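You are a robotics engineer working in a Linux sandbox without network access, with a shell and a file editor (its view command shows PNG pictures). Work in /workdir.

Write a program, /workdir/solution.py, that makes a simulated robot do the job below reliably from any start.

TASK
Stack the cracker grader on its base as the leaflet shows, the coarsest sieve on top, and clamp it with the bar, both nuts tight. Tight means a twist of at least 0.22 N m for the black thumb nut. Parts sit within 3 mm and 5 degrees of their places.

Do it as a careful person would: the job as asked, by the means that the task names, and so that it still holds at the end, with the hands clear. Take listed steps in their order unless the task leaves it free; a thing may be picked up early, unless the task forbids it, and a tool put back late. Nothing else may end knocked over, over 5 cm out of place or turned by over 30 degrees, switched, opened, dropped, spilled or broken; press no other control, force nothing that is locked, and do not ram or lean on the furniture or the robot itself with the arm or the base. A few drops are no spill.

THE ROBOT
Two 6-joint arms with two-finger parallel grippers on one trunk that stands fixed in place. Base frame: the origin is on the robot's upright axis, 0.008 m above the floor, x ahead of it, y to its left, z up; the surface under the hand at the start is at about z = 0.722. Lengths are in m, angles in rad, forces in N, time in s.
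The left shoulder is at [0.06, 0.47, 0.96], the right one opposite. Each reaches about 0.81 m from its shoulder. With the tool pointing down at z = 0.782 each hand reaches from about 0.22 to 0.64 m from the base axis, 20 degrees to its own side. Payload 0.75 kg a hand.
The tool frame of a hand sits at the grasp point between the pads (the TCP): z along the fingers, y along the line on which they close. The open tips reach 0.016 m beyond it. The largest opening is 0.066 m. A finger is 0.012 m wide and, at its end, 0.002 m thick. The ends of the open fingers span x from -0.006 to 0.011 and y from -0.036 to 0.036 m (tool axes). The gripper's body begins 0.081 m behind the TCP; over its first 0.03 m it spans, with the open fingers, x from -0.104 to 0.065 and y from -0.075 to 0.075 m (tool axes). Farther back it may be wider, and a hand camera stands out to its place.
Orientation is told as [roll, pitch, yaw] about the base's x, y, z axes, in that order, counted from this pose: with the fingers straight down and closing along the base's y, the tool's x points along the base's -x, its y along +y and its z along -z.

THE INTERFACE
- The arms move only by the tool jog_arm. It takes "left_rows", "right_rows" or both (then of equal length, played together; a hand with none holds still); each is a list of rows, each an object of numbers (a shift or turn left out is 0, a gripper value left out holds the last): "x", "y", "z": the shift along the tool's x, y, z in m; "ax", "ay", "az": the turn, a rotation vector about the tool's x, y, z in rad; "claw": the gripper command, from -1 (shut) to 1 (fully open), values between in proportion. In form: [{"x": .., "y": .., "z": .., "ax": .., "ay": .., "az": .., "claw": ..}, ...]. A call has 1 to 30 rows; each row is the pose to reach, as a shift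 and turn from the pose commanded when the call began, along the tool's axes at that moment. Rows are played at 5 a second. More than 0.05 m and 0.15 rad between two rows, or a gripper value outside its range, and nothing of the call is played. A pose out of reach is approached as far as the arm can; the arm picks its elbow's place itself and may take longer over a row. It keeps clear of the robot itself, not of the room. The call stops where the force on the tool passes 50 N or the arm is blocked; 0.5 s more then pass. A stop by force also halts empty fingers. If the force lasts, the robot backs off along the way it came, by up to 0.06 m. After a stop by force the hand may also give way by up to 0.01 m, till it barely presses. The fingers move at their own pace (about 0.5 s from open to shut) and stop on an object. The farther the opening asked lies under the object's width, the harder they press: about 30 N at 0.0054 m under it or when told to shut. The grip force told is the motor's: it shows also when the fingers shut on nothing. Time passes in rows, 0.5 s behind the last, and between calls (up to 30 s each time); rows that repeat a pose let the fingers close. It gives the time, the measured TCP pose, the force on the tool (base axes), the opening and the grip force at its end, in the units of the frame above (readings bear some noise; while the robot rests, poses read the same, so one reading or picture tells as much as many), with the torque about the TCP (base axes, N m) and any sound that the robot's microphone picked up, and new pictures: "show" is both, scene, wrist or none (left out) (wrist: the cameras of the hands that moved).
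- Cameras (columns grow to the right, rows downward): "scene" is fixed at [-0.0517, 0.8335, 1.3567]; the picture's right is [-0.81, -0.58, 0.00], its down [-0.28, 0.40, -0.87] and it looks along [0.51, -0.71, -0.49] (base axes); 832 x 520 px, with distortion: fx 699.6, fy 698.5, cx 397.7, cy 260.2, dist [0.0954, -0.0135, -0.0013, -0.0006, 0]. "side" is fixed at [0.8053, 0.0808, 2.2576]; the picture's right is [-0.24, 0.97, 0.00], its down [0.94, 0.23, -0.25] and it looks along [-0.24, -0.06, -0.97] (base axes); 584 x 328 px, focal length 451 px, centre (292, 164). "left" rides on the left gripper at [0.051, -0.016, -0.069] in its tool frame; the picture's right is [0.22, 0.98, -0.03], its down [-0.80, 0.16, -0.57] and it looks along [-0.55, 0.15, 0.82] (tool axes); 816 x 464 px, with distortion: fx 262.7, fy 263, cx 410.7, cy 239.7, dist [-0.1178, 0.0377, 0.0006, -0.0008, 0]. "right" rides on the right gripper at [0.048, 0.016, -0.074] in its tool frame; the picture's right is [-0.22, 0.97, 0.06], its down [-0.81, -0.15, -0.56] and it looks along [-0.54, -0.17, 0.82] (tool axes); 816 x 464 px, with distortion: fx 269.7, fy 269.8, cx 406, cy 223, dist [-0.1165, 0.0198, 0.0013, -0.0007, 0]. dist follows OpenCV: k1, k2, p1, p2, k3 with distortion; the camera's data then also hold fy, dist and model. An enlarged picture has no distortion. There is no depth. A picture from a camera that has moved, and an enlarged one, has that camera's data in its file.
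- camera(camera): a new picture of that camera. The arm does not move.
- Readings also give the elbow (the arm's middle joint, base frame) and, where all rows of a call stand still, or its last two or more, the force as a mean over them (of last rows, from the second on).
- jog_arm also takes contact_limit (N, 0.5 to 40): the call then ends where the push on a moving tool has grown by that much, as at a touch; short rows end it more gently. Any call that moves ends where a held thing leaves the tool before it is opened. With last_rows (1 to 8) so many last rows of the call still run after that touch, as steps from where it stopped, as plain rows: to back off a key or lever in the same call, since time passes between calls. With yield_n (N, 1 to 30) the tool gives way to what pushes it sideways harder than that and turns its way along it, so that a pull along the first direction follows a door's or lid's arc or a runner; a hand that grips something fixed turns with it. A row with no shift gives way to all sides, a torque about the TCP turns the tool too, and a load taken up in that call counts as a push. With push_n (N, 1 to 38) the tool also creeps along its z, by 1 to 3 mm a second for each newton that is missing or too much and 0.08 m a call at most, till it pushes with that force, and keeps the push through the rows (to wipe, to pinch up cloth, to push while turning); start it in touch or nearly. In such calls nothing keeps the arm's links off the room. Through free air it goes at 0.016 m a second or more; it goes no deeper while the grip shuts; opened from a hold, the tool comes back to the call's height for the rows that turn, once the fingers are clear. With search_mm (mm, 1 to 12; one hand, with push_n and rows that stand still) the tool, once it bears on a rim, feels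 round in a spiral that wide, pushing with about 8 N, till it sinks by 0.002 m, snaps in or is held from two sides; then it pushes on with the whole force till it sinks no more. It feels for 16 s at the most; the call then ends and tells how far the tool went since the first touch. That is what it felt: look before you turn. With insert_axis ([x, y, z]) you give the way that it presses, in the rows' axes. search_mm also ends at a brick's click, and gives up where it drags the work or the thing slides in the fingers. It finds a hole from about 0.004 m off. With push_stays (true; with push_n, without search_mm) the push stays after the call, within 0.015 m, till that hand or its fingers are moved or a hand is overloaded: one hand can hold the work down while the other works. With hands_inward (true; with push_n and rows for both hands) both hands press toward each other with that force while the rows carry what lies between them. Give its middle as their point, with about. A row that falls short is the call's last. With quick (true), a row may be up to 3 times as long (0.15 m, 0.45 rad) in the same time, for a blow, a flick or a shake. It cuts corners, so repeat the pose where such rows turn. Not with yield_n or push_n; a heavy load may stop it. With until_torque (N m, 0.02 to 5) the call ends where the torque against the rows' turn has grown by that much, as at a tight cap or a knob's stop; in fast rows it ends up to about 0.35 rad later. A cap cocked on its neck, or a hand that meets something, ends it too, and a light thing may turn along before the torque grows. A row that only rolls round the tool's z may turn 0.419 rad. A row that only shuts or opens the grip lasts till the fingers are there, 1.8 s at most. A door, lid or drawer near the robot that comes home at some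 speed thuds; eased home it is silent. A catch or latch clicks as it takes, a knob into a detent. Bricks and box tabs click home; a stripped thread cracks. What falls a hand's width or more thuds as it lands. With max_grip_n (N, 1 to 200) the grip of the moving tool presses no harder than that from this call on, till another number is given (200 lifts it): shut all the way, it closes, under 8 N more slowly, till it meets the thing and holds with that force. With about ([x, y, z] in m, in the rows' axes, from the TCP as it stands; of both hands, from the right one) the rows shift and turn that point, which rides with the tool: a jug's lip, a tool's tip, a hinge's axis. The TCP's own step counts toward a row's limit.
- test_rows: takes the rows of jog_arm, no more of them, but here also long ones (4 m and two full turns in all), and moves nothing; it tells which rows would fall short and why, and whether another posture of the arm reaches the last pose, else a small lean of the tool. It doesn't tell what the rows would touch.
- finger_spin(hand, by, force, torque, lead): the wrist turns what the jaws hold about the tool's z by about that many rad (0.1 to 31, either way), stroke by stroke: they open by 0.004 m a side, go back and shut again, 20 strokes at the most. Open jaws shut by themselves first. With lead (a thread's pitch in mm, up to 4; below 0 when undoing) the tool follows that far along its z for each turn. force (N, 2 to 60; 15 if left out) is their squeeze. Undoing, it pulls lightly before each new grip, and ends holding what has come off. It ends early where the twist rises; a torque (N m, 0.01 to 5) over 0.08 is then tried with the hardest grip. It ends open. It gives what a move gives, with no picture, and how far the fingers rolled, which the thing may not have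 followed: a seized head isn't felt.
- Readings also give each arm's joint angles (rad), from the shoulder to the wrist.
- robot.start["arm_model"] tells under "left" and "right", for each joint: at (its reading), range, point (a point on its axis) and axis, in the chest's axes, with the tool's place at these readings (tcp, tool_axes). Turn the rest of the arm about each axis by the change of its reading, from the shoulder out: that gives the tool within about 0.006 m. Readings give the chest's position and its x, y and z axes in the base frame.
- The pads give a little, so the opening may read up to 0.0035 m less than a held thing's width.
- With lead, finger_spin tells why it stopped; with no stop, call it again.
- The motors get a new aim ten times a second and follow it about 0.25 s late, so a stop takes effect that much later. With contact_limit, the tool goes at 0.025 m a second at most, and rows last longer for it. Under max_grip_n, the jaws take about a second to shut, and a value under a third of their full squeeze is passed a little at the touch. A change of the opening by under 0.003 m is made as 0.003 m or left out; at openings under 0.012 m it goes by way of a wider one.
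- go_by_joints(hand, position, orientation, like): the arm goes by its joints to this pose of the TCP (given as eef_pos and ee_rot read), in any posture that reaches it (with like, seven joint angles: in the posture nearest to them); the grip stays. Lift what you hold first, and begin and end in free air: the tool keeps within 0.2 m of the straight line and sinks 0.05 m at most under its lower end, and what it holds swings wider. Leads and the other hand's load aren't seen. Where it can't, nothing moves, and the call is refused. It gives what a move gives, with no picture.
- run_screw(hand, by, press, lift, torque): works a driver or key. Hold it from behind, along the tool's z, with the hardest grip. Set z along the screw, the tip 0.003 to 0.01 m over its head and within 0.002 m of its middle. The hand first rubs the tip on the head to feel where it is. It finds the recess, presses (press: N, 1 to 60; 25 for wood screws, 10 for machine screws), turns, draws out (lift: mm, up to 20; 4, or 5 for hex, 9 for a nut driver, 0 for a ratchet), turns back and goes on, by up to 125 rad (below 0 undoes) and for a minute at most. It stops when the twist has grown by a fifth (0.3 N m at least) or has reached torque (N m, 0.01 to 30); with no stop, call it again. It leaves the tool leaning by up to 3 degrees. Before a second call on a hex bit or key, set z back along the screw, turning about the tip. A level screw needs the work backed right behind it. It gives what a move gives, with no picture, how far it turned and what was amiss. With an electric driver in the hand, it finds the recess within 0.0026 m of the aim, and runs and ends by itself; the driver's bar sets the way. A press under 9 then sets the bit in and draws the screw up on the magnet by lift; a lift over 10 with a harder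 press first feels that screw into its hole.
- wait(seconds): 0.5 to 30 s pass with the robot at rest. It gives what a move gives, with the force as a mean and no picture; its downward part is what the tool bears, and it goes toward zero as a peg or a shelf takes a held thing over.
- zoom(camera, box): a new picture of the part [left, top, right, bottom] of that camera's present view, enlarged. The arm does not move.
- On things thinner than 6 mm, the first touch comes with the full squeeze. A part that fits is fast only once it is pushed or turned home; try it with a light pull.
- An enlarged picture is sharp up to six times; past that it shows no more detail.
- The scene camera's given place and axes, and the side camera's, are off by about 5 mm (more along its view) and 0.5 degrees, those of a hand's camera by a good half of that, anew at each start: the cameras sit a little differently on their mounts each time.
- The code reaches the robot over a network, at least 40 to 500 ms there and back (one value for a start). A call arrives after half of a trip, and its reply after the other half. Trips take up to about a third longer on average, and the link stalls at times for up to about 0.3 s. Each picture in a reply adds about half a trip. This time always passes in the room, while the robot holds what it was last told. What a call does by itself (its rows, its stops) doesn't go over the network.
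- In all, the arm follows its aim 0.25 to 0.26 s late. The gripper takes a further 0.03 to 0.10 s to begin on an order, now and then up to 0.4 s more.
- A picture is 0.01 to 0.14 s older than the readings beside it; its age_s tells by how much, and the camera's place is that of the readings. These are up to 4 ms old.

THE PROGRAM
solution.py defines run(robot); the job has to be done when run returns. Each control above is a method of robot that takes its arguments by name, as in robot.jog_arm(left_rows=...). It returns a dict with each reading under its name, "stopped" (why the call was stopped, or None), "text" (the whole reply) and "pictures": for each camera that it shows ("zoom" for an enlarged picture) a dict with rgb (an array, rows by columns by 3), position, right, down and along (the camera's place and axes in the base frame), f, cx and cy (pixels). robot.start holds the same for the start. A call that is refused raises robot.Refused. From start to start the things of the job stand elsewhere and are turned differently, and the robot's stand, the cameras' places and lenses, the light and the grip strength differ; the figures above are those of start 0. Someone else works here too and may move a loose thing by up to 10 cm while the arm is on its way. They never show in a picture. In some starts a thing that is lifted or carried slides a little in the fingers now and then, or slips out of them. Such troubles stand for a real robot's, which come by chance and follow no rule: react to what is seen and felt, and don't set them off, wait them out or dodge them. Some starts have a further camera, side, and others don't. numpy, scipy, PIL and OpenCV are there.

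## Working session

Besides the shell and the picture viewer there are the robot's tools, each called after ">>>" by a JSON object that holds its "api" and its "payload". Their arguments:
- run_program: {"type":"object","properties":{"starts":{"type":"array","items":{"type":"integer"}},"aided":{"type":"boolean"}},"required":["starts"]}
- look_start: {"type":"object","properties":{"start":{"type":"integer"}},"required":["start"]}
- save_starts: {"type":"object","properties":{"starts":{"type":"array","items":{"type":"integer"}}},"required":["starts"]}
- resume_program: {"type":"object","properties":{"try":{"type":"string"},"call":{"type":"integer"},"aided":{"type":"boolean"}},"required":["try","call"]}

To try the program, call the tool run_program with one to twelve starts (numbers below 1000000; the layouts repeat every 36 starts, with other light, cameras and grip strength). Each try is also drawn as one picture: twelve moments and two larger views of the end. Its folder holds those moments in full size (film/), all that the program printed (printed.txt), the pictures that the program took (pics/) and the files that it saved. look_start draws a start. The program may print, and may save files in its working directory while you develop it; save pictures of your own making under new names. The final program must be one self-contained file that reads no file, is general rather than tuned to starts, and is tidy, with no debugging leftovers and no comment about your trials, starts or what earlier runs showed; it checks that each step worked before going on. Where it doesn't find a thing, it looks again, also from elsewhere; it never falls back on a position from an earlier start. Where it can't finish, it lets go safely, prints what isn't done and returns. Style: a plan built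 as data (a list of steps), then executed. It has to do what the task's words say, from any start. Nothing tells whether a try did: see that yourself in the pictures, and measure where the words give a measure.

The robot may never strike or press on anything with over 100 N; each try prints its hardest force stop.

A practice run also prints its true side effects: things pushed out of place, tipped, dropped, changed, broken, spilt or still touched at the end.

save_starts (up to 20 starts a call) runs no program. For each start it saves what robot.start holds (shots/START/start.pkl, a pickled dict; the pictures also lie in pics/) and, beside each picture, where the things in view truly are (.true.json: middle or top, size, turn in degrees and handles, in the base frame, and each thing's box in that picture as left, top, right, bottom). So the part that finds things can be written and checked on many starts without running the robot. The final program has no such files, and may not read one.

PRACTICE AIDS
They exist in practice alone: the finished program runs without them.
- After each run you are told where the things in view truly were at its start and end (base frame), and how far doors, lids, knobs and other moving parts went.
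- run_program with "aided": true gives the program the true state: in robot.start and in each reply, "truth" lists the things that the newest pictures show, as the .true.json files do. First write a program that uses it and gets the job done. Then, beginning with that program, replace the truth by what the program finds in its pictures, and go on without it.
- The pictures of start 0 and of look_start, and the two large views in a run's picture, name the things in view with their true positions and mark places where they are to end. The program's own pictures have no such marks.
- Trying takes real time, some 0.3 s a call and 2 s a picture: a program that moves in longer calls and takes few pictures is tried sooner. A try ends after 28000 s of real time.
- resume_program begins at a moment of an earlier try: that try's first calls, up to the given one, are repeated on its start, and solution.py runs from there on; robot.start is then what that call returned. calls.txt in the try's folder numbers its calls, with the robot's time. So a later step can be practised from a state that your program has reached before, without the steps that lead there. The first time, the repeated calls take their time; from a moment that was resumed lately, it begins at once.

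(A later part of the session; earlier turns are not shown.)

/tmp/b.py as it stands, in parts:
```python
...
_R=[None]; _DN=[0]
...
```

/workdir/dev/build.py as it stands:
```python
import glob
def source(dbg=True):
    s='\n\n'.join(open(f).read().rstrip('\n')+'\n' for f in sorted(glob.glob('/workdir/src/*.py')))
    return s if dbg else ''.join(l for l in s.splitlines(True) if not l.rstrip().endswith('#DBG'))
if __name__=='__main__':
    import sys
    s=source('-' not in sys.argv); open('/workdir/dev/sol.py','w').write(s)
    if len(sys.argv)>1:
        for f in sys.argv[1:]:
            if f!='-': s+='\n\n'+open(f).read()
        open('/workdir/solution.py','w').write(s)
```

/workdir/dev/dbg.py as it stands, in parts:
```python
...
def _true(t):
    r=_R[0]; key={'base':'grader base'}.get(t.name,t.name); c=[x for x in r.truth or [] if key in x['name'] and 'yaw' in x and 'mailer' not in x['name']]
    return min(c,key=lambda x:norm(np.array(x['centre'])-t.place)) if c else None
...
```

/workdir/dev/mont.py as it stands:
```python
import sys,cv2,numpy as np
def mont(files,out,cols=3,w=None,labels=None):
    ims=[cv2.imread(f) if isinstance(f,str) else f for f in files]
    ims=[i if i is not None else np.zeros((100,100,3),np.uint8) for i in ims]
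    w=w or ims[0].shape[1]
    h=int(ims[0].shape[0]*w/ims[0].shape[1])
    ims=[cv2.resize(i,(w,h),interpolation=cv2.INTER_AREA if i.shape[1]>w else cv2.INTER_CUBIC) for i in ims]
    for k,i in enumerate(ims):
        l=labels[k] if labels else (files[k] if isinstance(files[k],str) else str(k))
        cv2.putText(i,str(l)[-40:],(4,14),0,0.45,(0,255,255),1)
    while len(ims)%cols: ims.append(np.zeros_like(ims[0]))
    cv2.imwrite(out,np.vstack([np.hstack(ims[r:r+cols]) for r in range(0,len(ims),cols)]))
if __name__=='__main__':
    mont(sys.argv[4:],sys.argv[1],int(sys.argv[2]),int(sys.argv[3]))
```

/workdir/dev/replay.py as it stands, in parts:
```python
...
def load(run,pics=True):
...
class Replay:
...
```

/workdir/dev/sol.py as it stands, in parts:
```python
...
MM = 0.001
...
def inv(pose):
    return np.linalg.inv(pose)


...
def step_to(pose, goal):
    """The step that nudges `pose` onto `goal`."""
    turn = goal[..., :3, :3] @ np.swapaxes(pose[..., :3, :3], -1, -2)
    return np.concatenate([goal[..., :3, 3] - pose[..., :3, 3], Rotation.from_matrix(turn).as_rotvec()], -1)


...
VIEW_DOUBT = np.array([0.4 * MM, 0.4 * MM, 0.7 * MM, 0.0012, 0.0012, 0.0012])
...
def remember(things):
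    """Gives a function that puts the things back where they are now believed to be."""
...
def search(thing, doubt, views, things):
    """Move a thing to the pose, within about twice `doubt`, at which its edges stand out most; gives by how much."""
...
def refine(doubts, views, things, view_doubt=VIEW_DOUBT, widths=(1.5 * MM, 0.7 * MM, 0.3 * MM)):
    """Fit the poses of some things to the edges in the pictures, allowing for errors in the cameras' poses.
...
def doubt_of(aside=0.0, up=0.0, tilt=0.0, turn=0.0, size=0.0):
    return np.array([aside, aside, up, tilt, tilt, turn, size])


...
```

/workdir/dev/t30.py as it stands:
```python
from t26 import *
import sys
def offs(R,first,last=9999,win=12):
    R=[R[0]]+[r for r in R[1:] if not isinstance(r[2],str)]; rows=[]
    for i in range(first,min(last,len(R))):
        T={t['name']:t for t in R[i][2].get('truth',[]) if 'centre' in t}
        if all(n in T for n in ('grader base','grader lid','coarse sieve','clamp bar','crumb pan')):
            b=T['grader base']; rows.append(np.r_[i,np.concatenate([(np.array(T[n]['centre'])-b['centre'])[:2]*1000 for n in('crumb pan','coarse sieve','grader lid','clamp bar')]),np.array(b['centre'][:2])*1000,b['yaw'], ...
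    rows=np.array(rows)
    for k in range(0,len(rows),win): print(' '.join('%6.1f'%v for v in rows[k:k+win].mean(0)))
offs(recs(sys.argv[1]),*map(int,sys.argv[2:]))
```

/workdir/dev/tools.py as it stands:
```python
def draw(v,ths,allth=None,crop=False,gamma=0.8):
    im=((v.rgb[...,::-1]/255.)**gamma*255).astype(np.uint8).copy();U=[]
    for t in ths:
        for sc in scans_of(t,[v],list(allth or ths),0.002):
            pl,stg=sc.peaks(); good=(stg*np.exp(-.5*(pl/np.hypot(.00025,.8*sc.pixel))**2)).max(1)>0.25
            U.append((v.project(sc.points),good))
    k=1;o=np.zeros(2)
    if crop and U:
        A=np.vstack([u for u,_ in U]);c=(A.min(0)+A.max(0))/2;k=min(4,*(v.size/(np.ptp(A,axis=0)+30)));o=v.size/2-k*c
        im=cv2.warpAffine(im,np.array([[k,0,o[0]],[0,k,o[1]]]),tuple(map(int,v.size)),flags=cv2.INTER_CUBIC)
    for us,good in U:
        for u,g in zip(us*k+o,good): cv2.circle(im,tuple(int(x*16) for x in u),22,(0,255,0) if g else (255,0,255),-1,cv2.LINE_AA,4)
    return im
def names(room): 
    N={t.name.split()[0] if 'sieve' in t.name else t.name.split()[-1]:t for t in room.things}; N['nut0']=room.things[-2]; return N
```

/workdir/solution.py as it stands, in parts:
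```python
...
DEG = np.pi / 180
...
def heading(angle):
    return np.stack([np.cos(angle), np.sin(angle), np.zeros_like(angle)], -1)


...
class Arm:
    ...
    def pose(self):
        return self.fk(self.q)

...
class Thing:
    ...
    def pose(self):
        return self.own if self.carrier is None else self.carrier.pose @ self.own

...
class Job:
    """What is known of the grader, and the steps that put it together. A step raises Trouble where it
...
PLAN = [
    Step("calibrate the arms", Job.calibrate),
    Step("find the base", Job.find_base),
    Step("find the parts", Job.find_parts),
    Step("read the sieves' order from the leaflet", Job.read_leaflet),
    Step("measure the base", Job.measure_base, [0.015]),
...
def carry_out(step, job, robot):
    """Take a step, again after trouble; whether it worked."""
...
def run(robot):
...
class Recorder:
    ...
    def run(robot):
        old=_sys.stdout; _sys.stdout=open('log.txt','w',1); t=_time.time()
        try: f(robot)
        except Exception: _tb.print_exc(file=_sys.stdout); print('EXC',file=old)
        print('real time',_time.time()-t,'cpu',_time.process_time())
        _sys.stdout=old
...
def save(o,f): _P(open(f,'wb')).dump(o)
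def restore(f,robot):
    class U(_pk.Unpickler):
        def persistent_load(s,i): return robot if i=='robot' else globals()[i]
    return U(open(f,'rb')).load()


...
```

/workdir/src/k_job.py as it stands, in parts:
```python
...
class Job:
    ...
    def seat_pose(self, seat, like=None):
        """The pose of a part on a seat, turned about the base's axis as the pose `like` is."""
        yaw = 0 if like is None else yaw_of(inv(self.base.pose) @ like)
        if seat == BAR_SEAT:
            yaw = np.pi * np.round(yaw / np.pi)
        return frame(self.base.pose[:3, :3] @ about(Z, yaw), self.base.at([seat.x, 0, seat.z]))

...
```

```bash
cd /workdir && dev/lg 033_start1649 | awk '/STEP 13/,/STEP 14/' | grep -v -E " rec |swing" | cut -c1-150 | sed -E 's/^ [0-9]+ [0-9]+ (near|down)/\1/' | awk '/^(near|down)/{printf "%s ", $0; next}{print}' | sed -E 's/near /n/g; s/down /d/g' | cut -c1-420; cd dev; python3 t30.py 033_start1649 480 620 1 | awk '{k=$10 $11; if(k!=p) print $1,$10,$11,$12; p=k}' | tr '\n' ';'
```

```text
STEP 13 start the second nut 456 973 cpu 113
 456 973 take nut right effort 0.14 lean 0
 462 985 around nut [-0.7 -0.1 -0.3 -0.1 -1.7 -2.7]
 463 986 shut 28.6
 479 1050 gauge nut 0.92 base [-0.84 0.25 0.42 0.06] miss [-0.3 -0.5 8.1 -8.9 -10. ] TM(-1 -0 8.2 t1)
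n7 [-0.4 -0.2 7.1] n5 [0.8 0.7 7. ] n3.5 [-0.2 1. 3.1] n2 [-1.2 1.4 2.3] d[0.5 1.2 3.3] d[0.5 0.2 2. ] d[-0.29 -0.68 0.4 ] d[0.04 -0.23 0.43] d[-0.13 -0.56 -0.95]  498 1075 gauge nut 0.76 base [-1.5 -0.3 -0.5 0. ] miss [3.9 0. -0.7 10.9 -5.5] TM(0 1 -1.8 t0)
 509 1122 gauge nut 0.94 base [0.2 -3.7 0. -0.7] miss [-3.3 5. 9. -10. 3.1] TM(-4 5 9.2 t1)
n7 [-0.8 0.8 6. ] n5 [-0.2 -0.7 5.5] n3.5 [0. -0.4 4.3] n2 [0.2 -0.5 1.3] d[0.6 -0. 3. ] d[-0.58 0.5 -0.01]  519 1134 gauge nut 0.80 base [-1.4 -0.2 -0.3 -2.4] miss [3.7 0.2 1. 26.4 -1.7] TM(0 1 0.2 t1)
 530 1180 gauge nut 0.96 base [1.7 0.4 0.3 1.4] miss [-2.6 0. 10.4 -5.9 -8.9] TM(-3 1 10.2 t0)
n7 [-0.8 -0.7 4.9] n5 [0.3 -0.3 5.4] n3.5 [-0. 0.5 2.4] n2 [-0. 0.5 2.4] d[0.4 0.5 4.1] d[0.9 0.4 4.2] d[-0.17 -0.25 0.4 ] d[-0.1 -0.3 -1.5]  543 1196 gauge nut 0.73 base [-1.8 -0.7 -0.2 -2.4] miss [3.9 -0.3 -0.5 5.6 1. ] TM(0 -0 -1.8 t0)
 553 1224 lower 6 [1.1 0.1 6.5 -1.8 -3.8 6.3]
 554 1225 lower 2 [1.2 0.4 3.7 -1.3 -6. 6.5]
 555 1226 lower -2 [1.3 0.4 0.3 -0.2 -6.3 4.7]
 556 1227 lower -6 [1.4 0.4 0.3 -0.2 -6.3 3.7]
 559 1230 set d[433.4 -309.1 738.1] T(428 -312 747 y114 t0)
Trouble at 'start the second nut': the nut does not go onto its place
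 566 1240 take nut right effort 0.14 lean 0
 572 1249 around nut [0.8 0.3 -0.2 -3. -0.5 0.4]
 573 1250 shut 28.9
 589 1318 gauge nut 0.96 base [0.9 -4.9 0.3 -1. ] miss [-1.2 6.7 9.4 0.9 -13.1] TM(-1 7 9.2 t1)
n7 [-0.2 -0.3 3.1] n5 [0.3 -0.7 5.8] n3.5 [-0.6 0.1 4.3] n2 [-0.7 -0.57 0.22] d[0.3 0.4 2.7] d[0.5 0.07 0.84] d[0.33 0.08 -0.23]  605 1339 gauge nut 0.73 base [-1.3 -0.2 -0.3 0.6] miss [2.9 0.3 1.2 28.4 -0.3] TM(0 -0 0.2 t1)
 618 1389 gauge nut 0.96 base [1.5 0.6 0.2 -0.3] miss [-2.6 1. 10.1 -0.8 -1.6] TM(-2 1 10.2 t0)
n7 [-0.5 0.1 6.7] n5 [0.4 -0.5 5.5] n3.5 [0.2 -0.4 2.5] n2 [0.2 -0.4 2.5] d[0.8 0.4 3.5] d[0.1 -0.11 0.88] d[0.08 0.02 -0.31]  626 1398 gauge nut 0.80 base [-1.6 -0.6 -0.2 -2.2] miss [3.3 0.3 0.4 30.7 -3.8] TM(0 -0 0.2 t0)
 637 1444 gauge nut 0.96 base [1.8 0.7 -0.2 2.4] miss [-2.9 -1. 11.8 -26.4 7.1] TM(-3 -1 11.2 t2)
n7 [-0.11 -0.4 -0.66] n5 [0.4 -0.3 3.9] n3.5 [0.4 -0.3 3.9] n2 [0.2 -0.5 2.5] d[0.1 -0.6 2.6] d[-0.03 0.35 0.55] d[-0.1 0.2 -1.2]  646 1455 gauge nut 0.62 base [-1.2 -0.5 0.1 -1.6] miss [1.7 0.1 -0.6 5.7 4.2] TM(0 -0 -0.8 t0)
 647 1460 wrench right sweep 280 lean 1 left 38.5
 658 1497 gauge nut 0.91 base [1.8 -0.6 -0.4 -4.4] miss [-0. -0.1 -1.6 -0.6 1.6] TM(0 1 -1.8 t0)
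STEP 14 tighten the second nut 658 1497 cpu 221
480.0 348.0 34.0 90.0;494.0 348.0 33.0 90.0;499.0 347.0 29.0 90.0;544.0 346.0 24.0 89.0;
```

```bash
cd /workdir && cat dev/dv | head -20; dev/dv 033_start1649 1 0.62 479 498 519 2>&1 | tail -1
```

```text
#!/usr/bin/env python3
# dv run cols scale n1 n2 ... -> /tmp/v.png (last fit drawing of each call)
import cv2,glob,sys,numpy as np
d=sorted(glob.glob('/workdir/runs/'+sys.argv[1]+'*'))[-1]; cols=int(sys.argv[2]); k=float(sys.argv[3]); T=[]
for n in sys.argv[4:]:
    n,_,i=n.partition(':'); im=cv2.imread(sorted(glob.glob(d+'/d%04d_*.jpg'%int(n)))[int(i or -1)])
    for x in range(0,im.shape[1],816): t=im[:,x:x+816].copy(); cv2.putText(t,n,(5,25),0,.9,(0,255,255),2); T.append(t)
while len(T)%cols: T.append(T[0]*0)
cv2.imwrite('/tmp/v.png',cv2.resize(np.vstack([np.hstack(T[i:i+cols]) for i in range(0,len(T),cols)]),None,fx=k,fy=k,interpolation=cv2.INTER_AREA))
```

View /tmp/v.png

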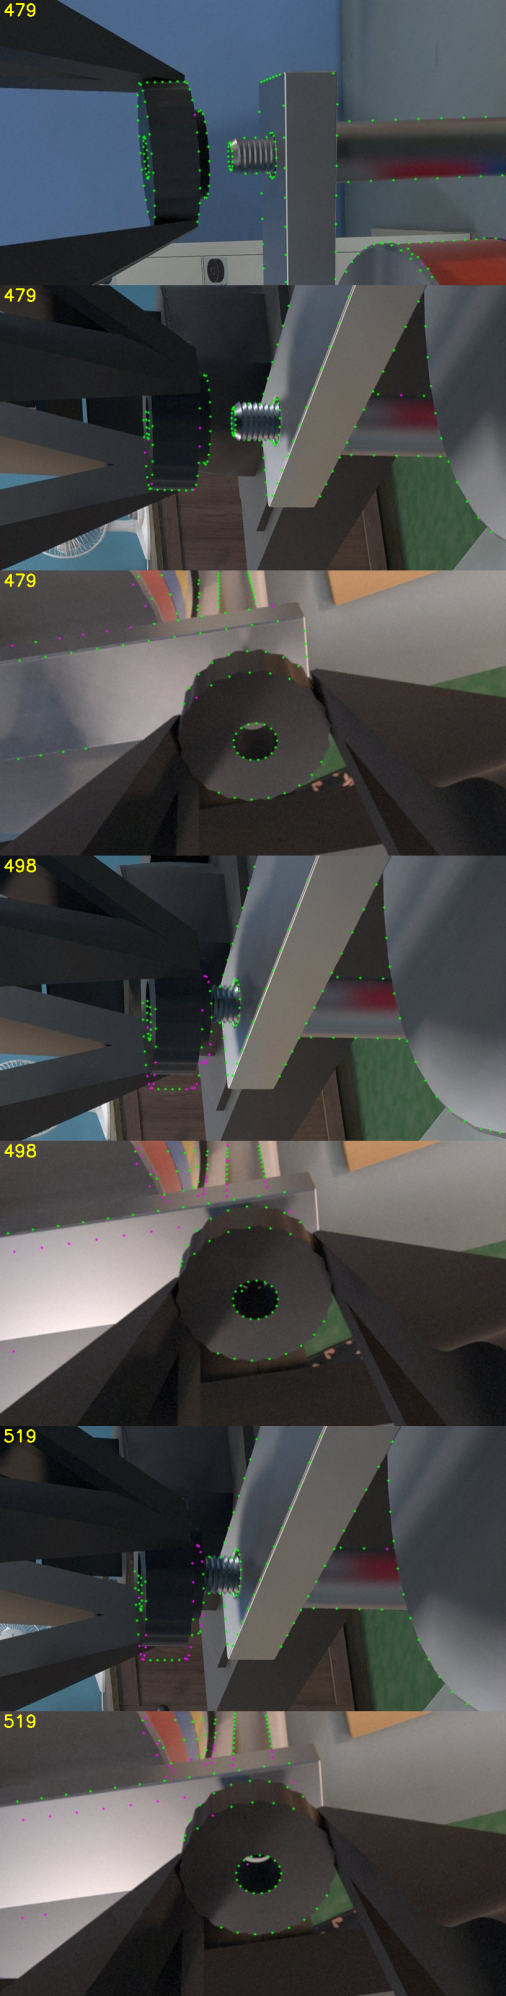

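```bash
cd /workdir/dev && cat off.py state_at.py replay.py; sed -n 40,80p rec.py; grep -n "class View" -A62 ../src/c_view.py; grep -n "VIEW_DOUBT =" ../src/*; ls ../runs/033_start1649/pics | tail -4
```

```text
import sys,time; sys.path.insert(0,'/workdir/dev')
from replay import *
from mont import mont
import build
exec(build.source()); exec(open('/workdir/dev/rec.py').read()); exec(open('/workdir/dev/tools.py').read())
def rect(t,v,side,r0,r1,z0,z1,k=24,cx=0):
    e=t.local(v.pose[:3,3])/MM-[cx,0,0]; rr=np.arange(r0,r1,1/k); zz=np.arange(z1,z0,-1/k)
    a=np.arctan2(e[1],e[0])+side*np.arccos(rr/norm(e[:2]))
    P=t.at((heading(a)*rr[:,None])[None]+Z*zz[:,None,None]+[cx,0,0])
    im=((cv2.remap(v.rgb,v.project(P).astype(np.float32),None,cv2.INTER_CUBIC)[...,::-1]/255.)**0.6*255).astype(np.uint8).copy()
    st=1 if k>15 else 2 if k>7 else 5
    for r in range(r0,r1,st):
        for z in range(z0,z1,st): cv2.circle(im,((r-r0)*k,(z1-z)*k),2 if r%5==0 and z%5==0 else 1,(0,255,255),-1)
        if r%(2*st)==0: cv2.putText(im,str(r),((r-r0)*k-8,12),0,.4,(0,0,255))
    for z in range(z0,z1,2*st): cv2.putText(im,str(z),(2,(z1-z)*k+4),0,.4,(0,0,255))
    return im
STARTS=sorted(int(os.path.basename(f)[:-4]) for f in glob.glob('/workdir/cache/*.pkl'))
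def cached(s): return restore(f'/workdir/cache/{s}.pkl',None)
def cached(s):
    r=restore(f'/workdir/cache/{s}.pkl',None)
    for v in r[1]: v.free=v.past_fingers(.0015)>0
    return r
def near(truth,p):
    t=min([t for t in truth if t['name'] in SH],key=lambda t:norm(np.array(t['centre'][:2])-p[:2]))
    d=norm(np.array(t['centre'][:2])-p[:2]); return (t['name'].replace('grader ','').replace('black thumb ','')[:7] if d<.02 else '-')
import json
def shot_room(s):
    T={}
    for k in (s,s+36,s+72):
      for f in glob.glob(f'/workdir/shots/{k}/pics/*.true.json'):
        j=json.load(open(f)); j=j if isinstance(j,list) else j.get('things')
        for t in j:
            if 'centre' in t: T.setdefault((t['name'],round(t['centre'][0]*50+t['centre'][1]*31) if 'nut' in t['name'] else 0),t)
    class Rb: start=pickle.load(open(f'/workdir/shots/{s}/start.pkl','rb'))
    arms=[Arm(Rb,h) for h in('left','right')]
    for a in arms: a.read=on_side(a,REST)
    room=true_room(arms,list(T.values())); room.table-=.008
    for t in T.values():
        if t['name']=='grader leaflet':
            F=frame(about(Z,t['yaw']*DEG),t['centre'])@frame(about(X,60*DEG),[0,-.015,0]); room.obstacles.append(Thing('leaflet',Shape(boxes=[(230,175,-60,0)]),F))
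    return room
def DRAW(*a): pass
VERB=os.environ.get('V')
def LOG(*a):
    if VERB: print('   ',*a)
def TRUE(t): return ''
def NOTE(*a): pass
def MISS(*a): return ''
STACK=MISS
# state_at.py run step call : replays from a step's checkpoint up to a call, saves (job, wrench)
import sys,os,pickle,copy
sys.path.insert(0,'/workdir/dev')
from replay import *
name,step,upto=sys.argv[1],int(sys.argv[2]),int(sys.argv[3]); os.chdir('/tmp')
R=Replay(name); exec(open(f'/workdir/runs/{name}/solution.py').read())
R.n=int([l for l in open(f'/workdir/runs/{name}/log.txt') if l.startswith(f'STEP {step} ')][0].split()[-4])
def DRAW(*a): pass
W=[]; _i=Wrench.__init__
def init(s,*a): W.append(s); _i(s,*a)
Wrench.__init__=init
def LOG(*a):
    if R.n==upto: print(a); save((job,W[-1]),f'/workdir/runs/{name}/at{upto}.pkl'); sys.exit()
_R[0]=R; job=restore(f'/workdir/runs/{name}/step{step}.pkl',R); carry_out(PLAN[step],job,R)
import pickle,glob,cv2,numpy as np,os,sys
np.set_printoptions(precision=2,suppress=True,linewidth=220)
def load(run,pics=True):
    d=run if os.path.isdir(run) else glob.glob(f'/workdir/runs/{run}*')[0]
    f=open(d+'/rec.pkl','rb'); start=pickle.load(f); calls=[]
    while True:
        try: calls.append(pickle.load(f))
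        except Exception: break
    files=sorted([x for x in glob.glob(d+'/pics/*.png')],key=lambda x:int(os.path.basename(x).split('_')[0]))
    P=[p for c in calls if not isinstance(c[2],str) for p in c[2]['pictures'].values()]
    files=[x for x in files if not os.path.basename(x).startswith('000_')]
    files=files[-len(P):] if len(files)>len(P)+1 else files
    for p,x in zip(P,files):
        p['file']=x
        if pics: p['rgb']=cv2.imread(x)[...,::-1].copy()
    return start,calls
class Replay:
    class Refused(Exception): pass
    def __init__(s,run):
        s.start,s.calls=load(run,False); s.n=0; s.truth=s.start.get('truth'); s.last=s.start
    def __getattr__(s,name):
        def call(**kw):
            if s.n>=len(s.calls): raise SystemExit('replay ended')
            n,k,r=s.calls[s.n]; s.n+=1
            if n!=name: raise SystemExit(f'replay diverged at {s.n}: {n} vs {name}')
            if isinstance(r,str): raise s.Refused(r)
            r=dict(r); r['pictures']={c:dict(p,rgb=cv2.imread(p['file'])[...,::-1].copy()) for c,p in r['pictures'].items()}
            if 'truth' in r: s.truth=r['truth']
            if 'time' in r: s.last=r
            return r
        return call
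    def true(s,name): return [(t['centre'],t['yaw'],t['tilt']) for t in s.truth or [] if name in t['name'] and 'yaw' in t]
class _P(_pk.Pickler):
    def persistent_id(s,o):
        if isinstance(o,Recorder) or type(o).__name__=='Replay': return 'robot'
        if isinstance(o,type) and globals().get(o.__name__) is o and o.__name__ not in('Rotation',): return o.__name__
        if isinstance(o,Shape):
            for k,v in globals().items():
                if v is o and k.isupper(): return k
def save(o,f): _P(open(f,'wb')).dump(o)
def restore(f,robot):
    class U(_pk.Unpickler):
        def persistent_load(s,i): return robot if i=='robot' else globals()[i]
    return U(open(f,'rb')).load()
3:class View:
4-    """A picture from a hand's camera, with the posture it was taken in."""
5-
6-    def __init__(self, arm, picture, balls=()):
7-        self.arm, self.rgb, self.opening, self.balls = arm, np.asarray(picture["rgb"]), arm.opening, balls
8-        self.focal = np.array([picture["f"], picture.get("fy", picture["f"])], float)
9-        self.centre = np.array([picture["cx"], picture["cy"]]) - 0.5
10-        self.dist = np.array(picture.get("dist", np.zeros(5)), float)
11-        self.size = np.array(self.rgb.shape[1::-1])
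12-        radii = np.linspace(1, 2.6, 33)
13-        self.field = radii[np.cumprod(1 + 3 * self.dist[0] * radii ** 2 + 5 * self.dist[1] * radii ** 4 > 0.05) > 0].max()
14-        self.read = arm.ik(told_camera_pose(picture) @ inv(arm.told_mount))
15-        self.locate()
16-        self.free = self.past_fingers(1.5 * MM) > 0
17-
18-    def locate(self, error=np.zeros(6)):
19-        self.pose = nudged(self.arm.fk(self.read + self.arm.offset) @ self.arm.mount, error)
20-
21-    def lens(self, local):
22-        """Pixels of points in the camera's axes."""
23-        xy = local[..., :2] / np.maximum(local[..., 2:], 1e-3)
24-        beyond = np.maximum(norm(xy) / self.field, 1)[..., None]
25-        x, y = np.moveaxis(xy / beyond, -1, 0)
26-        k1, k2, p1, p2, k3 = self.dist
27-        r2 = x * x + y * y
28-        radial = 1 + r2 * (k1 + r2 * (k2 + r2 * k3))
29-        bent = np.stack([x * radial + 2 * p1 * x * y + p2 * (r2 + 2 * x * x),
30-                         y * radial + 2 * p2 * x * y + p1 * (r2 + 2 * y * y)], -1)
31-        return bent * beyond * self.focal + self.centre
32-
33-    def project(self, points):
34-        return self.lens((points - self.pose[:3, 3]) @ self.pose[:3, :3])
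35-
36-    def rays(self, pixels):
37-        matrix = np.array([[self.focal[0], 0, self.centre[0]], [0, self.focal[1], self.centre[1]], [0, 0, 1]])
38-        return cv2.undistortPointsIter(pixels[:, None], matrix, self.dist, None, None, (3, 40, 1e-8))[:, 0]
39-
40-    def past_fingers(self, margin):
41-        """Mask of the pixels that the hand's own fingers, grown by `margin`, leave free."""
42-        mask = np.ones(self.rgb.shape[:2], np.uint8)
43-        grown = (FINGER[:, None] + margin * np.vstack([np.eye(3), -np.eye(3)])).reshape(-1, 3) + Y * self.opening / 2
44-        for side in (1, -1):
45-            pixels = self.lens(carry(inv(self.arm.mount), grown * [1, side, 1]))
46-            cv2.fillConvexPoly(mask, cv2.convexHull(np.clip(pixels, -3e4, 3e4).astype(np.int32)), 0)
47-        return mask
48-
49-    def shows(self, points):
50-        """Which points lie in the picture, clear of the hand's own fingers."""
51-        pixels = np.round(self.project(points)).astype(int)
52-        inside = np.all((pixels > 3) & (pixels < self.size - 4), -1) & ((points - self.pose[:3, 3]) @ self.pose[:3, 2] > 0.02)
53-        return inside & self.free[pixels[..., 1] * inside, pixels[..., 0] * inside]
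54-
55-    def sees(self, points, things, own=None):
56-        return self.shows(points) & ~hidden_by(things, self.balls, self.pose[:3, 3], points, own)
57-
58-    def blurred(self, width):
59-        return cv2.GaussianBlur(self.rgb.astype(np.float32), (0, 0), width)
60-
61-    def colours(self, points):
62-        pixels = self.project(points).astype(np.float32).reshape(len(points), -1, 2)
63-        return cv2.remap(self.rgb, pixels, None, cv2.INTER_LINEAR).reshape(points.shape).astype(np.float32)
64-
65-
../src/c_view.py:109:VIEW_DOUBT = np.array([0.4 * MM, 0.4 * MM, 0.7 * MM, 0.0012, 0.0012, 0.0012])
808_zoom.json
808_zoom.png
810_zoom.json
810_zoom.png
```

```bash
cd /workdir/dev && cat > gather.py <<'E'
# gather.py run... : replays runs and saves the inputs of each compare
import sys,os,pickle,copy,io,contextlib
sys.path.insert(0,'/workdir/dev')
from replay import *
name=sys.argv[1]; os.chdir('/tmp'); os.makedirs('/workdir/cache/g',exist_ok=True)
R=Replay(name); exec(open(f'/workdir/runs/{name}/solution.py').read())
R.n=int([l for l in open(f'/workdir/runs/{name}/log.txt') if l.startswith(f'STEP 5 ')][0].split()[-4])
def DRAW(*a): pass
def LOG(*a): pass
def NOTE(*a): pass
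_c=Job.compare
def compare(job,part,seat,views):
    p,b=_true(part),_true(job.base)
    if p and b:
        s=sum(b['size'])/.556; h=heading(np.array(b['yaw']*DEG)); h=h*np.sign(h@job.base.pose[:3,0])
        tm=(np.array(p['centre'])-b['centre'])*1000-h*seat.x*s-Z*(seat.z+part.shape.height*500-103)*s
        save((job,part,seat,views,tm,p['tilt']),f'/workdir/cache/g/{name}_{R.n:04d}.pkl')
    return _c(job,part,seat,views)
Job.compare=compare
_R[0]=R; job=restore(f'/workdir/runs/{name}/step5.pkl',R); job.spots=None
with contextlib.redirect_stdout(io.StringIO()):
    for st in PLAN[5:]:
        if not carry_out(st,job,R): break
print(name,R.n)
E
ls ../runs | grep -E "^03[13]_" | xargs -P2 -n1 python3 gather.py 2>&1 | tail -20 | tr '\n' ' '; ls ../cache/g | wc -l; du -sh ../cache/g
```

```text
031_start1056 660 replay diverged at 739: jog_arm vs zoom 031_start1115 703 031_start1134 666 replay diverged at 409: jog_arm vs go_by_joints 031_start1199 666 replay diverged at 418: zoom vs jog_arm 031_start1302 626 033_start1378 603 replay diverged at 615: zoom vs jog_arm replay diverged at 308: jog_arm vs go_by_joints replay diverged at 510: zoom vs go_by_joints 033_start1497 721 033_start1573 514 033_start1610 607 replay diverged at 397: jog_arm vs go_by_joints 425
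1.4G	../cache/g
```

```bash
cd /workdir/dev && ls ../cache/g | grep 1649 | tail -4; cat > t34.py <<'E'
from off import *
def old(self,part,seat,views): return Job.compare(self,part,seat,views)
def aligned(thing,doubt,view,things):
    undo,before,view=remember(things),thing.pose,copy.copy(view)
    search(thing,doubt,[view],things)
    view.pose=before@inv(thing.pose)@view.pose
    undo()
    return view
def hyp(self,part,seat,views,k):
    base_doubt=doubt_of(MM,.4*MM,.001,.005); doubt=doubt_of(1.5*MM,1.5*MM,.025,.015) if k!=3 else doubt_of(5*MM,5*MM,.12,.04)
    search(self.base,1.5*base_doubt,views,self.things)
    if k==1: views=[aligned(self.base,doubt_of(1.2*MM,.8*MM),v,self.things) for v in views]
    if k==2:
        views=[aligned(part,doubt_of(1.5*MM,1*MM),v,self.things) for v in views]
        search(self.base,doubt_of(2*MM,1.2*MM,.001,.005),views,self.things)
    search(part,doubt,views,self.things)
    match=refine({self.base:base_doubt,part:doubt},views,self.things,2*VIEW_DOUBT)
    return match,step_to(self.seat_pose(seat,part.pose),part.pose)*1000
out={}
for f in sorted(glob.glob('/workdir/cache/g/*.pkl'))[int(sys.argv[1])::2]:
    job,part,seat,views,tm,tilt=restore(f,None); undo=remember(job.things); r=[]
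    for k in range(3):
        r.append(hyp(job,part,seat,views,k)); undo()
    out[os.path.basename(f)[4:-4]]=(part.name,len(views),tm,r)
pickle.dump(out,open(f'/tmp/g{sys.argv[1]}.pkl','wb'))
E
time (python3 t34.py 0 & python3 t34.py 1; wait)
cat > t35.py <<'E'
import pickle,numpy as np
np.set_printoptions(precision=1,suppress=True)
o=pickle.load(open('/tmp/g0.pkl','rb'))|pickle.load(open('/tmp/g1.pkl','rb'))
E=[];M=[]
for k,(n,nv,tm,r) in sorted(o.items()):
    e=[np.hypot(*(x[1][:2]-tm[:2])) for x in r]; m=[x[0] for x in r]; E.append(e+[e[np.argmax(m)]]); M.append(m)
    if max(e)>1.6 or min(m)<.7: print(k,n,nv,tm,' | '.join('%.2f %.1f'%(a,b) for a,b in zip(m,e)))
np.set_printoptions(precision=2); print(np.percentile(E,[50,90,99,100],axis=0)); print(np.percentile(M,[1,5,25,50],axis=0))
E
python3 t35.py
```

```text
033_start1649_0307.pkl
033_start1649_0326.pkl
033_start1649_0343.pkl
033_start1649_0357.pkl
start1031_0098 pan 2 [-5.   5.  29.2] 0.43 7.3 | 0.51 6.9 | 0.54 11.2
start1031_0117 pan 2 [-4.   6.  23.2] 0.61 4.9 | 0.57 5.6 | 0.56 5.6
start1031_0238 medium sieve 2 [ 0.   2.  17.3] 0.87 1.5 | 0.87 1.5 | 0.88 1.6
start1031_0254 medium sieve 2 [-1.   1.   0.3] 0.87 1.6 | 0.88 1.6 | 0.88 1.6
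start1031_0298 coarse sieve 2 [ 0.   1.  20.3] 0.86 1.9 | 0.86 2.0 | 0.86 2.1
start1031_0367 lid 2 [1.  1.  8.6] 0.78 1.8 | 0.79 1.9 | 0.79 2.0
start1031_0393 lid 2 [ 2.   0.  -0.4] 0.84 1.5 | 0.83 1.6 | 0.85 1.7
start1031_0444 bar 2 [0.  1.  0.2] 0.85 1.8 | 0.85 1.7 | 0.85 1.7
start1056_0078 pan 2 [4.  8.  8.7] 0.62 7.9 | 0.62 8.1 | 0.64 8.0
start1056_0095 pan 2 [ 0.   5.  11.7] 0.81 3.6 | 0.86 4.0 | 0.75 2.8
start1134_0118 fine sieve 2 [-2.   2.  14.4] 0.93 0.7 | 0.93 0.8 | 0.66 0.3
start1134_0226 coarse sieve 2 [-1.   1.  14.3] 0.82 1.5 | 0.67 0.9 | 0.62 1.6
start1199_0194 fine sieve 2 [-3.   2.  16.6] 0.58 0.9 | 0.54 1.4 | 0.57 1.3
start1199_0210 fine sieve 2 [-1.  -1.   3.6] 0.84 2.9 | 0.81 2.6 | 0.76 1.5
start1199_0217 fine sieve 2 [-2.   0.  15.6] 0.75 0.2 | 0.75 3.1 | 0.83 2.4
start1302_0138 medium sieve 2 [1.  0.  0.6] 0.88 1.4 | 0.85 1.7 | 0.90 0.7
start1378_0214 coarse sieve 2 [-1.   0.  -0.7] 0.88 1.8 | 0.85 3.2 | 0.86 1.6
start1417_0500 nut 2 [-0.3  0.2  0. ] 0.91 1.8 | 0.91 1.3 | 0.91 2.6
start1456_0297 lid 2 [ 1.   1.  18.4] 0.91 1.4 | 0.91 1.5 | 0.91 1.6
start1497_0258 coarse sieve 2 [-6.   1.  13.7] 0.82 1.8 | 0.91 1.8 | 0.90 1.9
start1497_0617 nut 3 [ 0.   1.2 10. ] 0.67 1.2 | 0.68 1.3 | 0.91 0.9
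start1497_0626 nut 2 [0.  0.2 0. ] 0.59 0.7 | 0.60 1.2 | 0.56 1.2
start1573_0122 fine sieve 2 [-3.   3.  11.2] 0.62 5.9 | 0.61 5.8 | 0.60 5.7
start1573_0139 fine sieve 2 [1.  7.  6.2] 0.66 5.1 | 0.51 5.5 | 0.60 4.0
start1573_0147 fine sieve 2 [-1.   7.  13.2] 0.66 9.8 | 0.74 10.0 | 0.71 10.3
start1573_0162 fine sieve 2 [4.  8.  4.2] 0.87 0.8 | 0.67 4.7 | 0.53 12.9
start1573_0367 lid 2 [0.  1.  2.8] 0.93 0.9 | 0.93 0.9 | 0.93 1.6
start1610_0157 medium sieve 2 [-1.   2.  12.8] 0.88 1.6 | 0.89 1.7 | 0.89 1.6
start1610_0175 medium sieve 2 [ 0.   0.  -0.2] 0.87 0.5 | 0.87 0.6 | 0.88 1.7
start1610_0334 nut 2 [-0.1  0.1 -0.4] 0.73 6.0 | 0.96 0.6 | 0.96 0.8
start1610_0359 nut 2 [ 0.3  0.3 -0.4] 0.71 5.9 | 0.97 0.5 | 0.97 0.8
[[ 0.66  0.67  0.68  0.68]
 [ 1.28  1.27  1.33  1.3 ]
 [ 5.91  5.56  5.67  5.03]
 [ 9.83 10.01 12.89 11.18]]
[[0.62 0.6  0.58]
 [0.78 0.79 0.79]
 [0.85 0.86 0.86]
 [0.89 0.89 0.89]]
real	9m24.401s
user	17m24.376s
sys	1m10.073s
```

```bash
cd /workdir/dev && sed -i "s/l.startswith(f'STEP 5 ')/l.startswith(f'STEP {S} ')/; s/step5.pkl/step{S}.pkl/; s/PLAN\[5:\]/PLAN[S:]/; s/^name=sys.argv\[1\];/name=sys.argv[1]; S=int((sys.argv+[5])[2]);/" gather.py && python3 gather.py 033_start1649 13 | tail -1; ls ../cache/g | grep 1649 | tail -3; ./dv 031_start1056 4 0.5 78 95 >/dev/null; cp /tmp/v.png /tmp/v1.png; ./dv 033_start1573 4 0.5 122 147; cp /tmp/v.png /tmp/v2.png;  ./dv 031_start1031 4 0.5 98 117; python3 -c "
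import cv2,numpy as np; cv2.imwrite('/tmp/v.png',np.vstack([cv2.imread(f'/tmp/v{k}.png') for k in ('1','2','')]))"; ./lg 031_start1056 | awk '$1>=60 && $1<=112' | grep -E "rec|gauge|take" | cut -c1-150;  ./lg 033_start1573 | awk '$1>=104 && $1<=170' | grep -E "rec|gauge|take" | cut -c1-150
```

```text
033_start1649 748
033_start1649_0646.pkl
033_start1649_0658.pkl
033_start1649_0748.pkl
 61 172 rec base 3 [-0.4 -0. -0.7 -1.1 0.2 2. ] out 0.27 match 0.93 pale
 61 172 take pan left effort 0.10 lean 8
 64 178 rec pan 1 [-0.6 1.1 -1.1 0. 0. 0. ] out 0.29 match 0.59 pale
 67 182 rec pan 1 [-0.45 0.06 -0.19 0. 0. 0. ] out 0.19 match 0.84 pale
 71 186 rec pan 1 [-3.6 -1.5 -0. 0.2 -0.7 0. ] out 0.26 match 0.46 pale
 71 186 rec pan 1 [-5.2 2.8 6.1 87.2 39.3 -0.3] out 0.37 match 0.80 pale
 74 196 rec pan 1 [-1.2 -5.5 1.8 -0.3 0.1 -0. ] out 0.28 match 0.76 pale
 78 201 gauge pan 0.62 base [-0.5 0.1 0.3 -3.6] miss [3.3 0.2 16. 3.3 -26.8] TM(4 8 8.7 t5)
 95 216 gauge pan 0.81 base [0.35 0.16 0.11 0.63] miss [1.5 1.7 13.6 -68. -81.2] TM(0 5 11.7 t8)
 102 223 gauge pan 0.84 base [0.22 -0.24 -0.06 -0.46] miss [-0.6 6.5 8.5 60.9 19.5] TM(0 7 7.7 t4)
 106 245 rec fine sieve 1 [-0.02 0.07 -0.46 0. 0. 0. ] out 0.20 match 0.77 blue
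 112 253 rec fine sieve 1 [-0.4 3.1 -1.9 -2.8 3.7 0. ] out 0.29 match 0.72 blue
 117 272 rec fine sieve 1 [-3.8 0.6 -4.2 -0.5 4.4 0. ] out 0.10 match 0.44 blue
 117 272 rec fine sieve 1 [-4.3 -2.7 -2.6 65.4 53.1 -2.6] out 0.31 match 0.77 blue
 122 282 gauge fine sieve 0.62 base [-0.4 1.4 -1.1 -6.3] miss [-3. -2.9 13.7 33.3 -41.1] TM(-3 3 11.2 t6)
 139 307 gauge fine sieve 0.66 base [0.4 0.5 -0.7 -1. ] miss [0.4 2. 8.9 -1.5 -32.3] TM(1 7 6.2 t6)
 147 317 gauge fine sieve 0.66 base [0.22 -0.08 0.2 0.58] miss [-4.5 -2.2 14. 11. -5.7] TM(-1 7 13.2 t6)
 162 338 gauge fine sieve 0.87 base [-0.4 -1.1 -0.7 -0.2] miss [4. 7.2 2.3 79.2 -49. ] TM(4 8 4.2 t6)
 169 350 gauge fine sieve 0.75 base [-0.1 -0.3 -0.1 1.4] miss [-1.2 2.1 12.6 0.2 78.1] TM(-2 1 10.2 t7)
```

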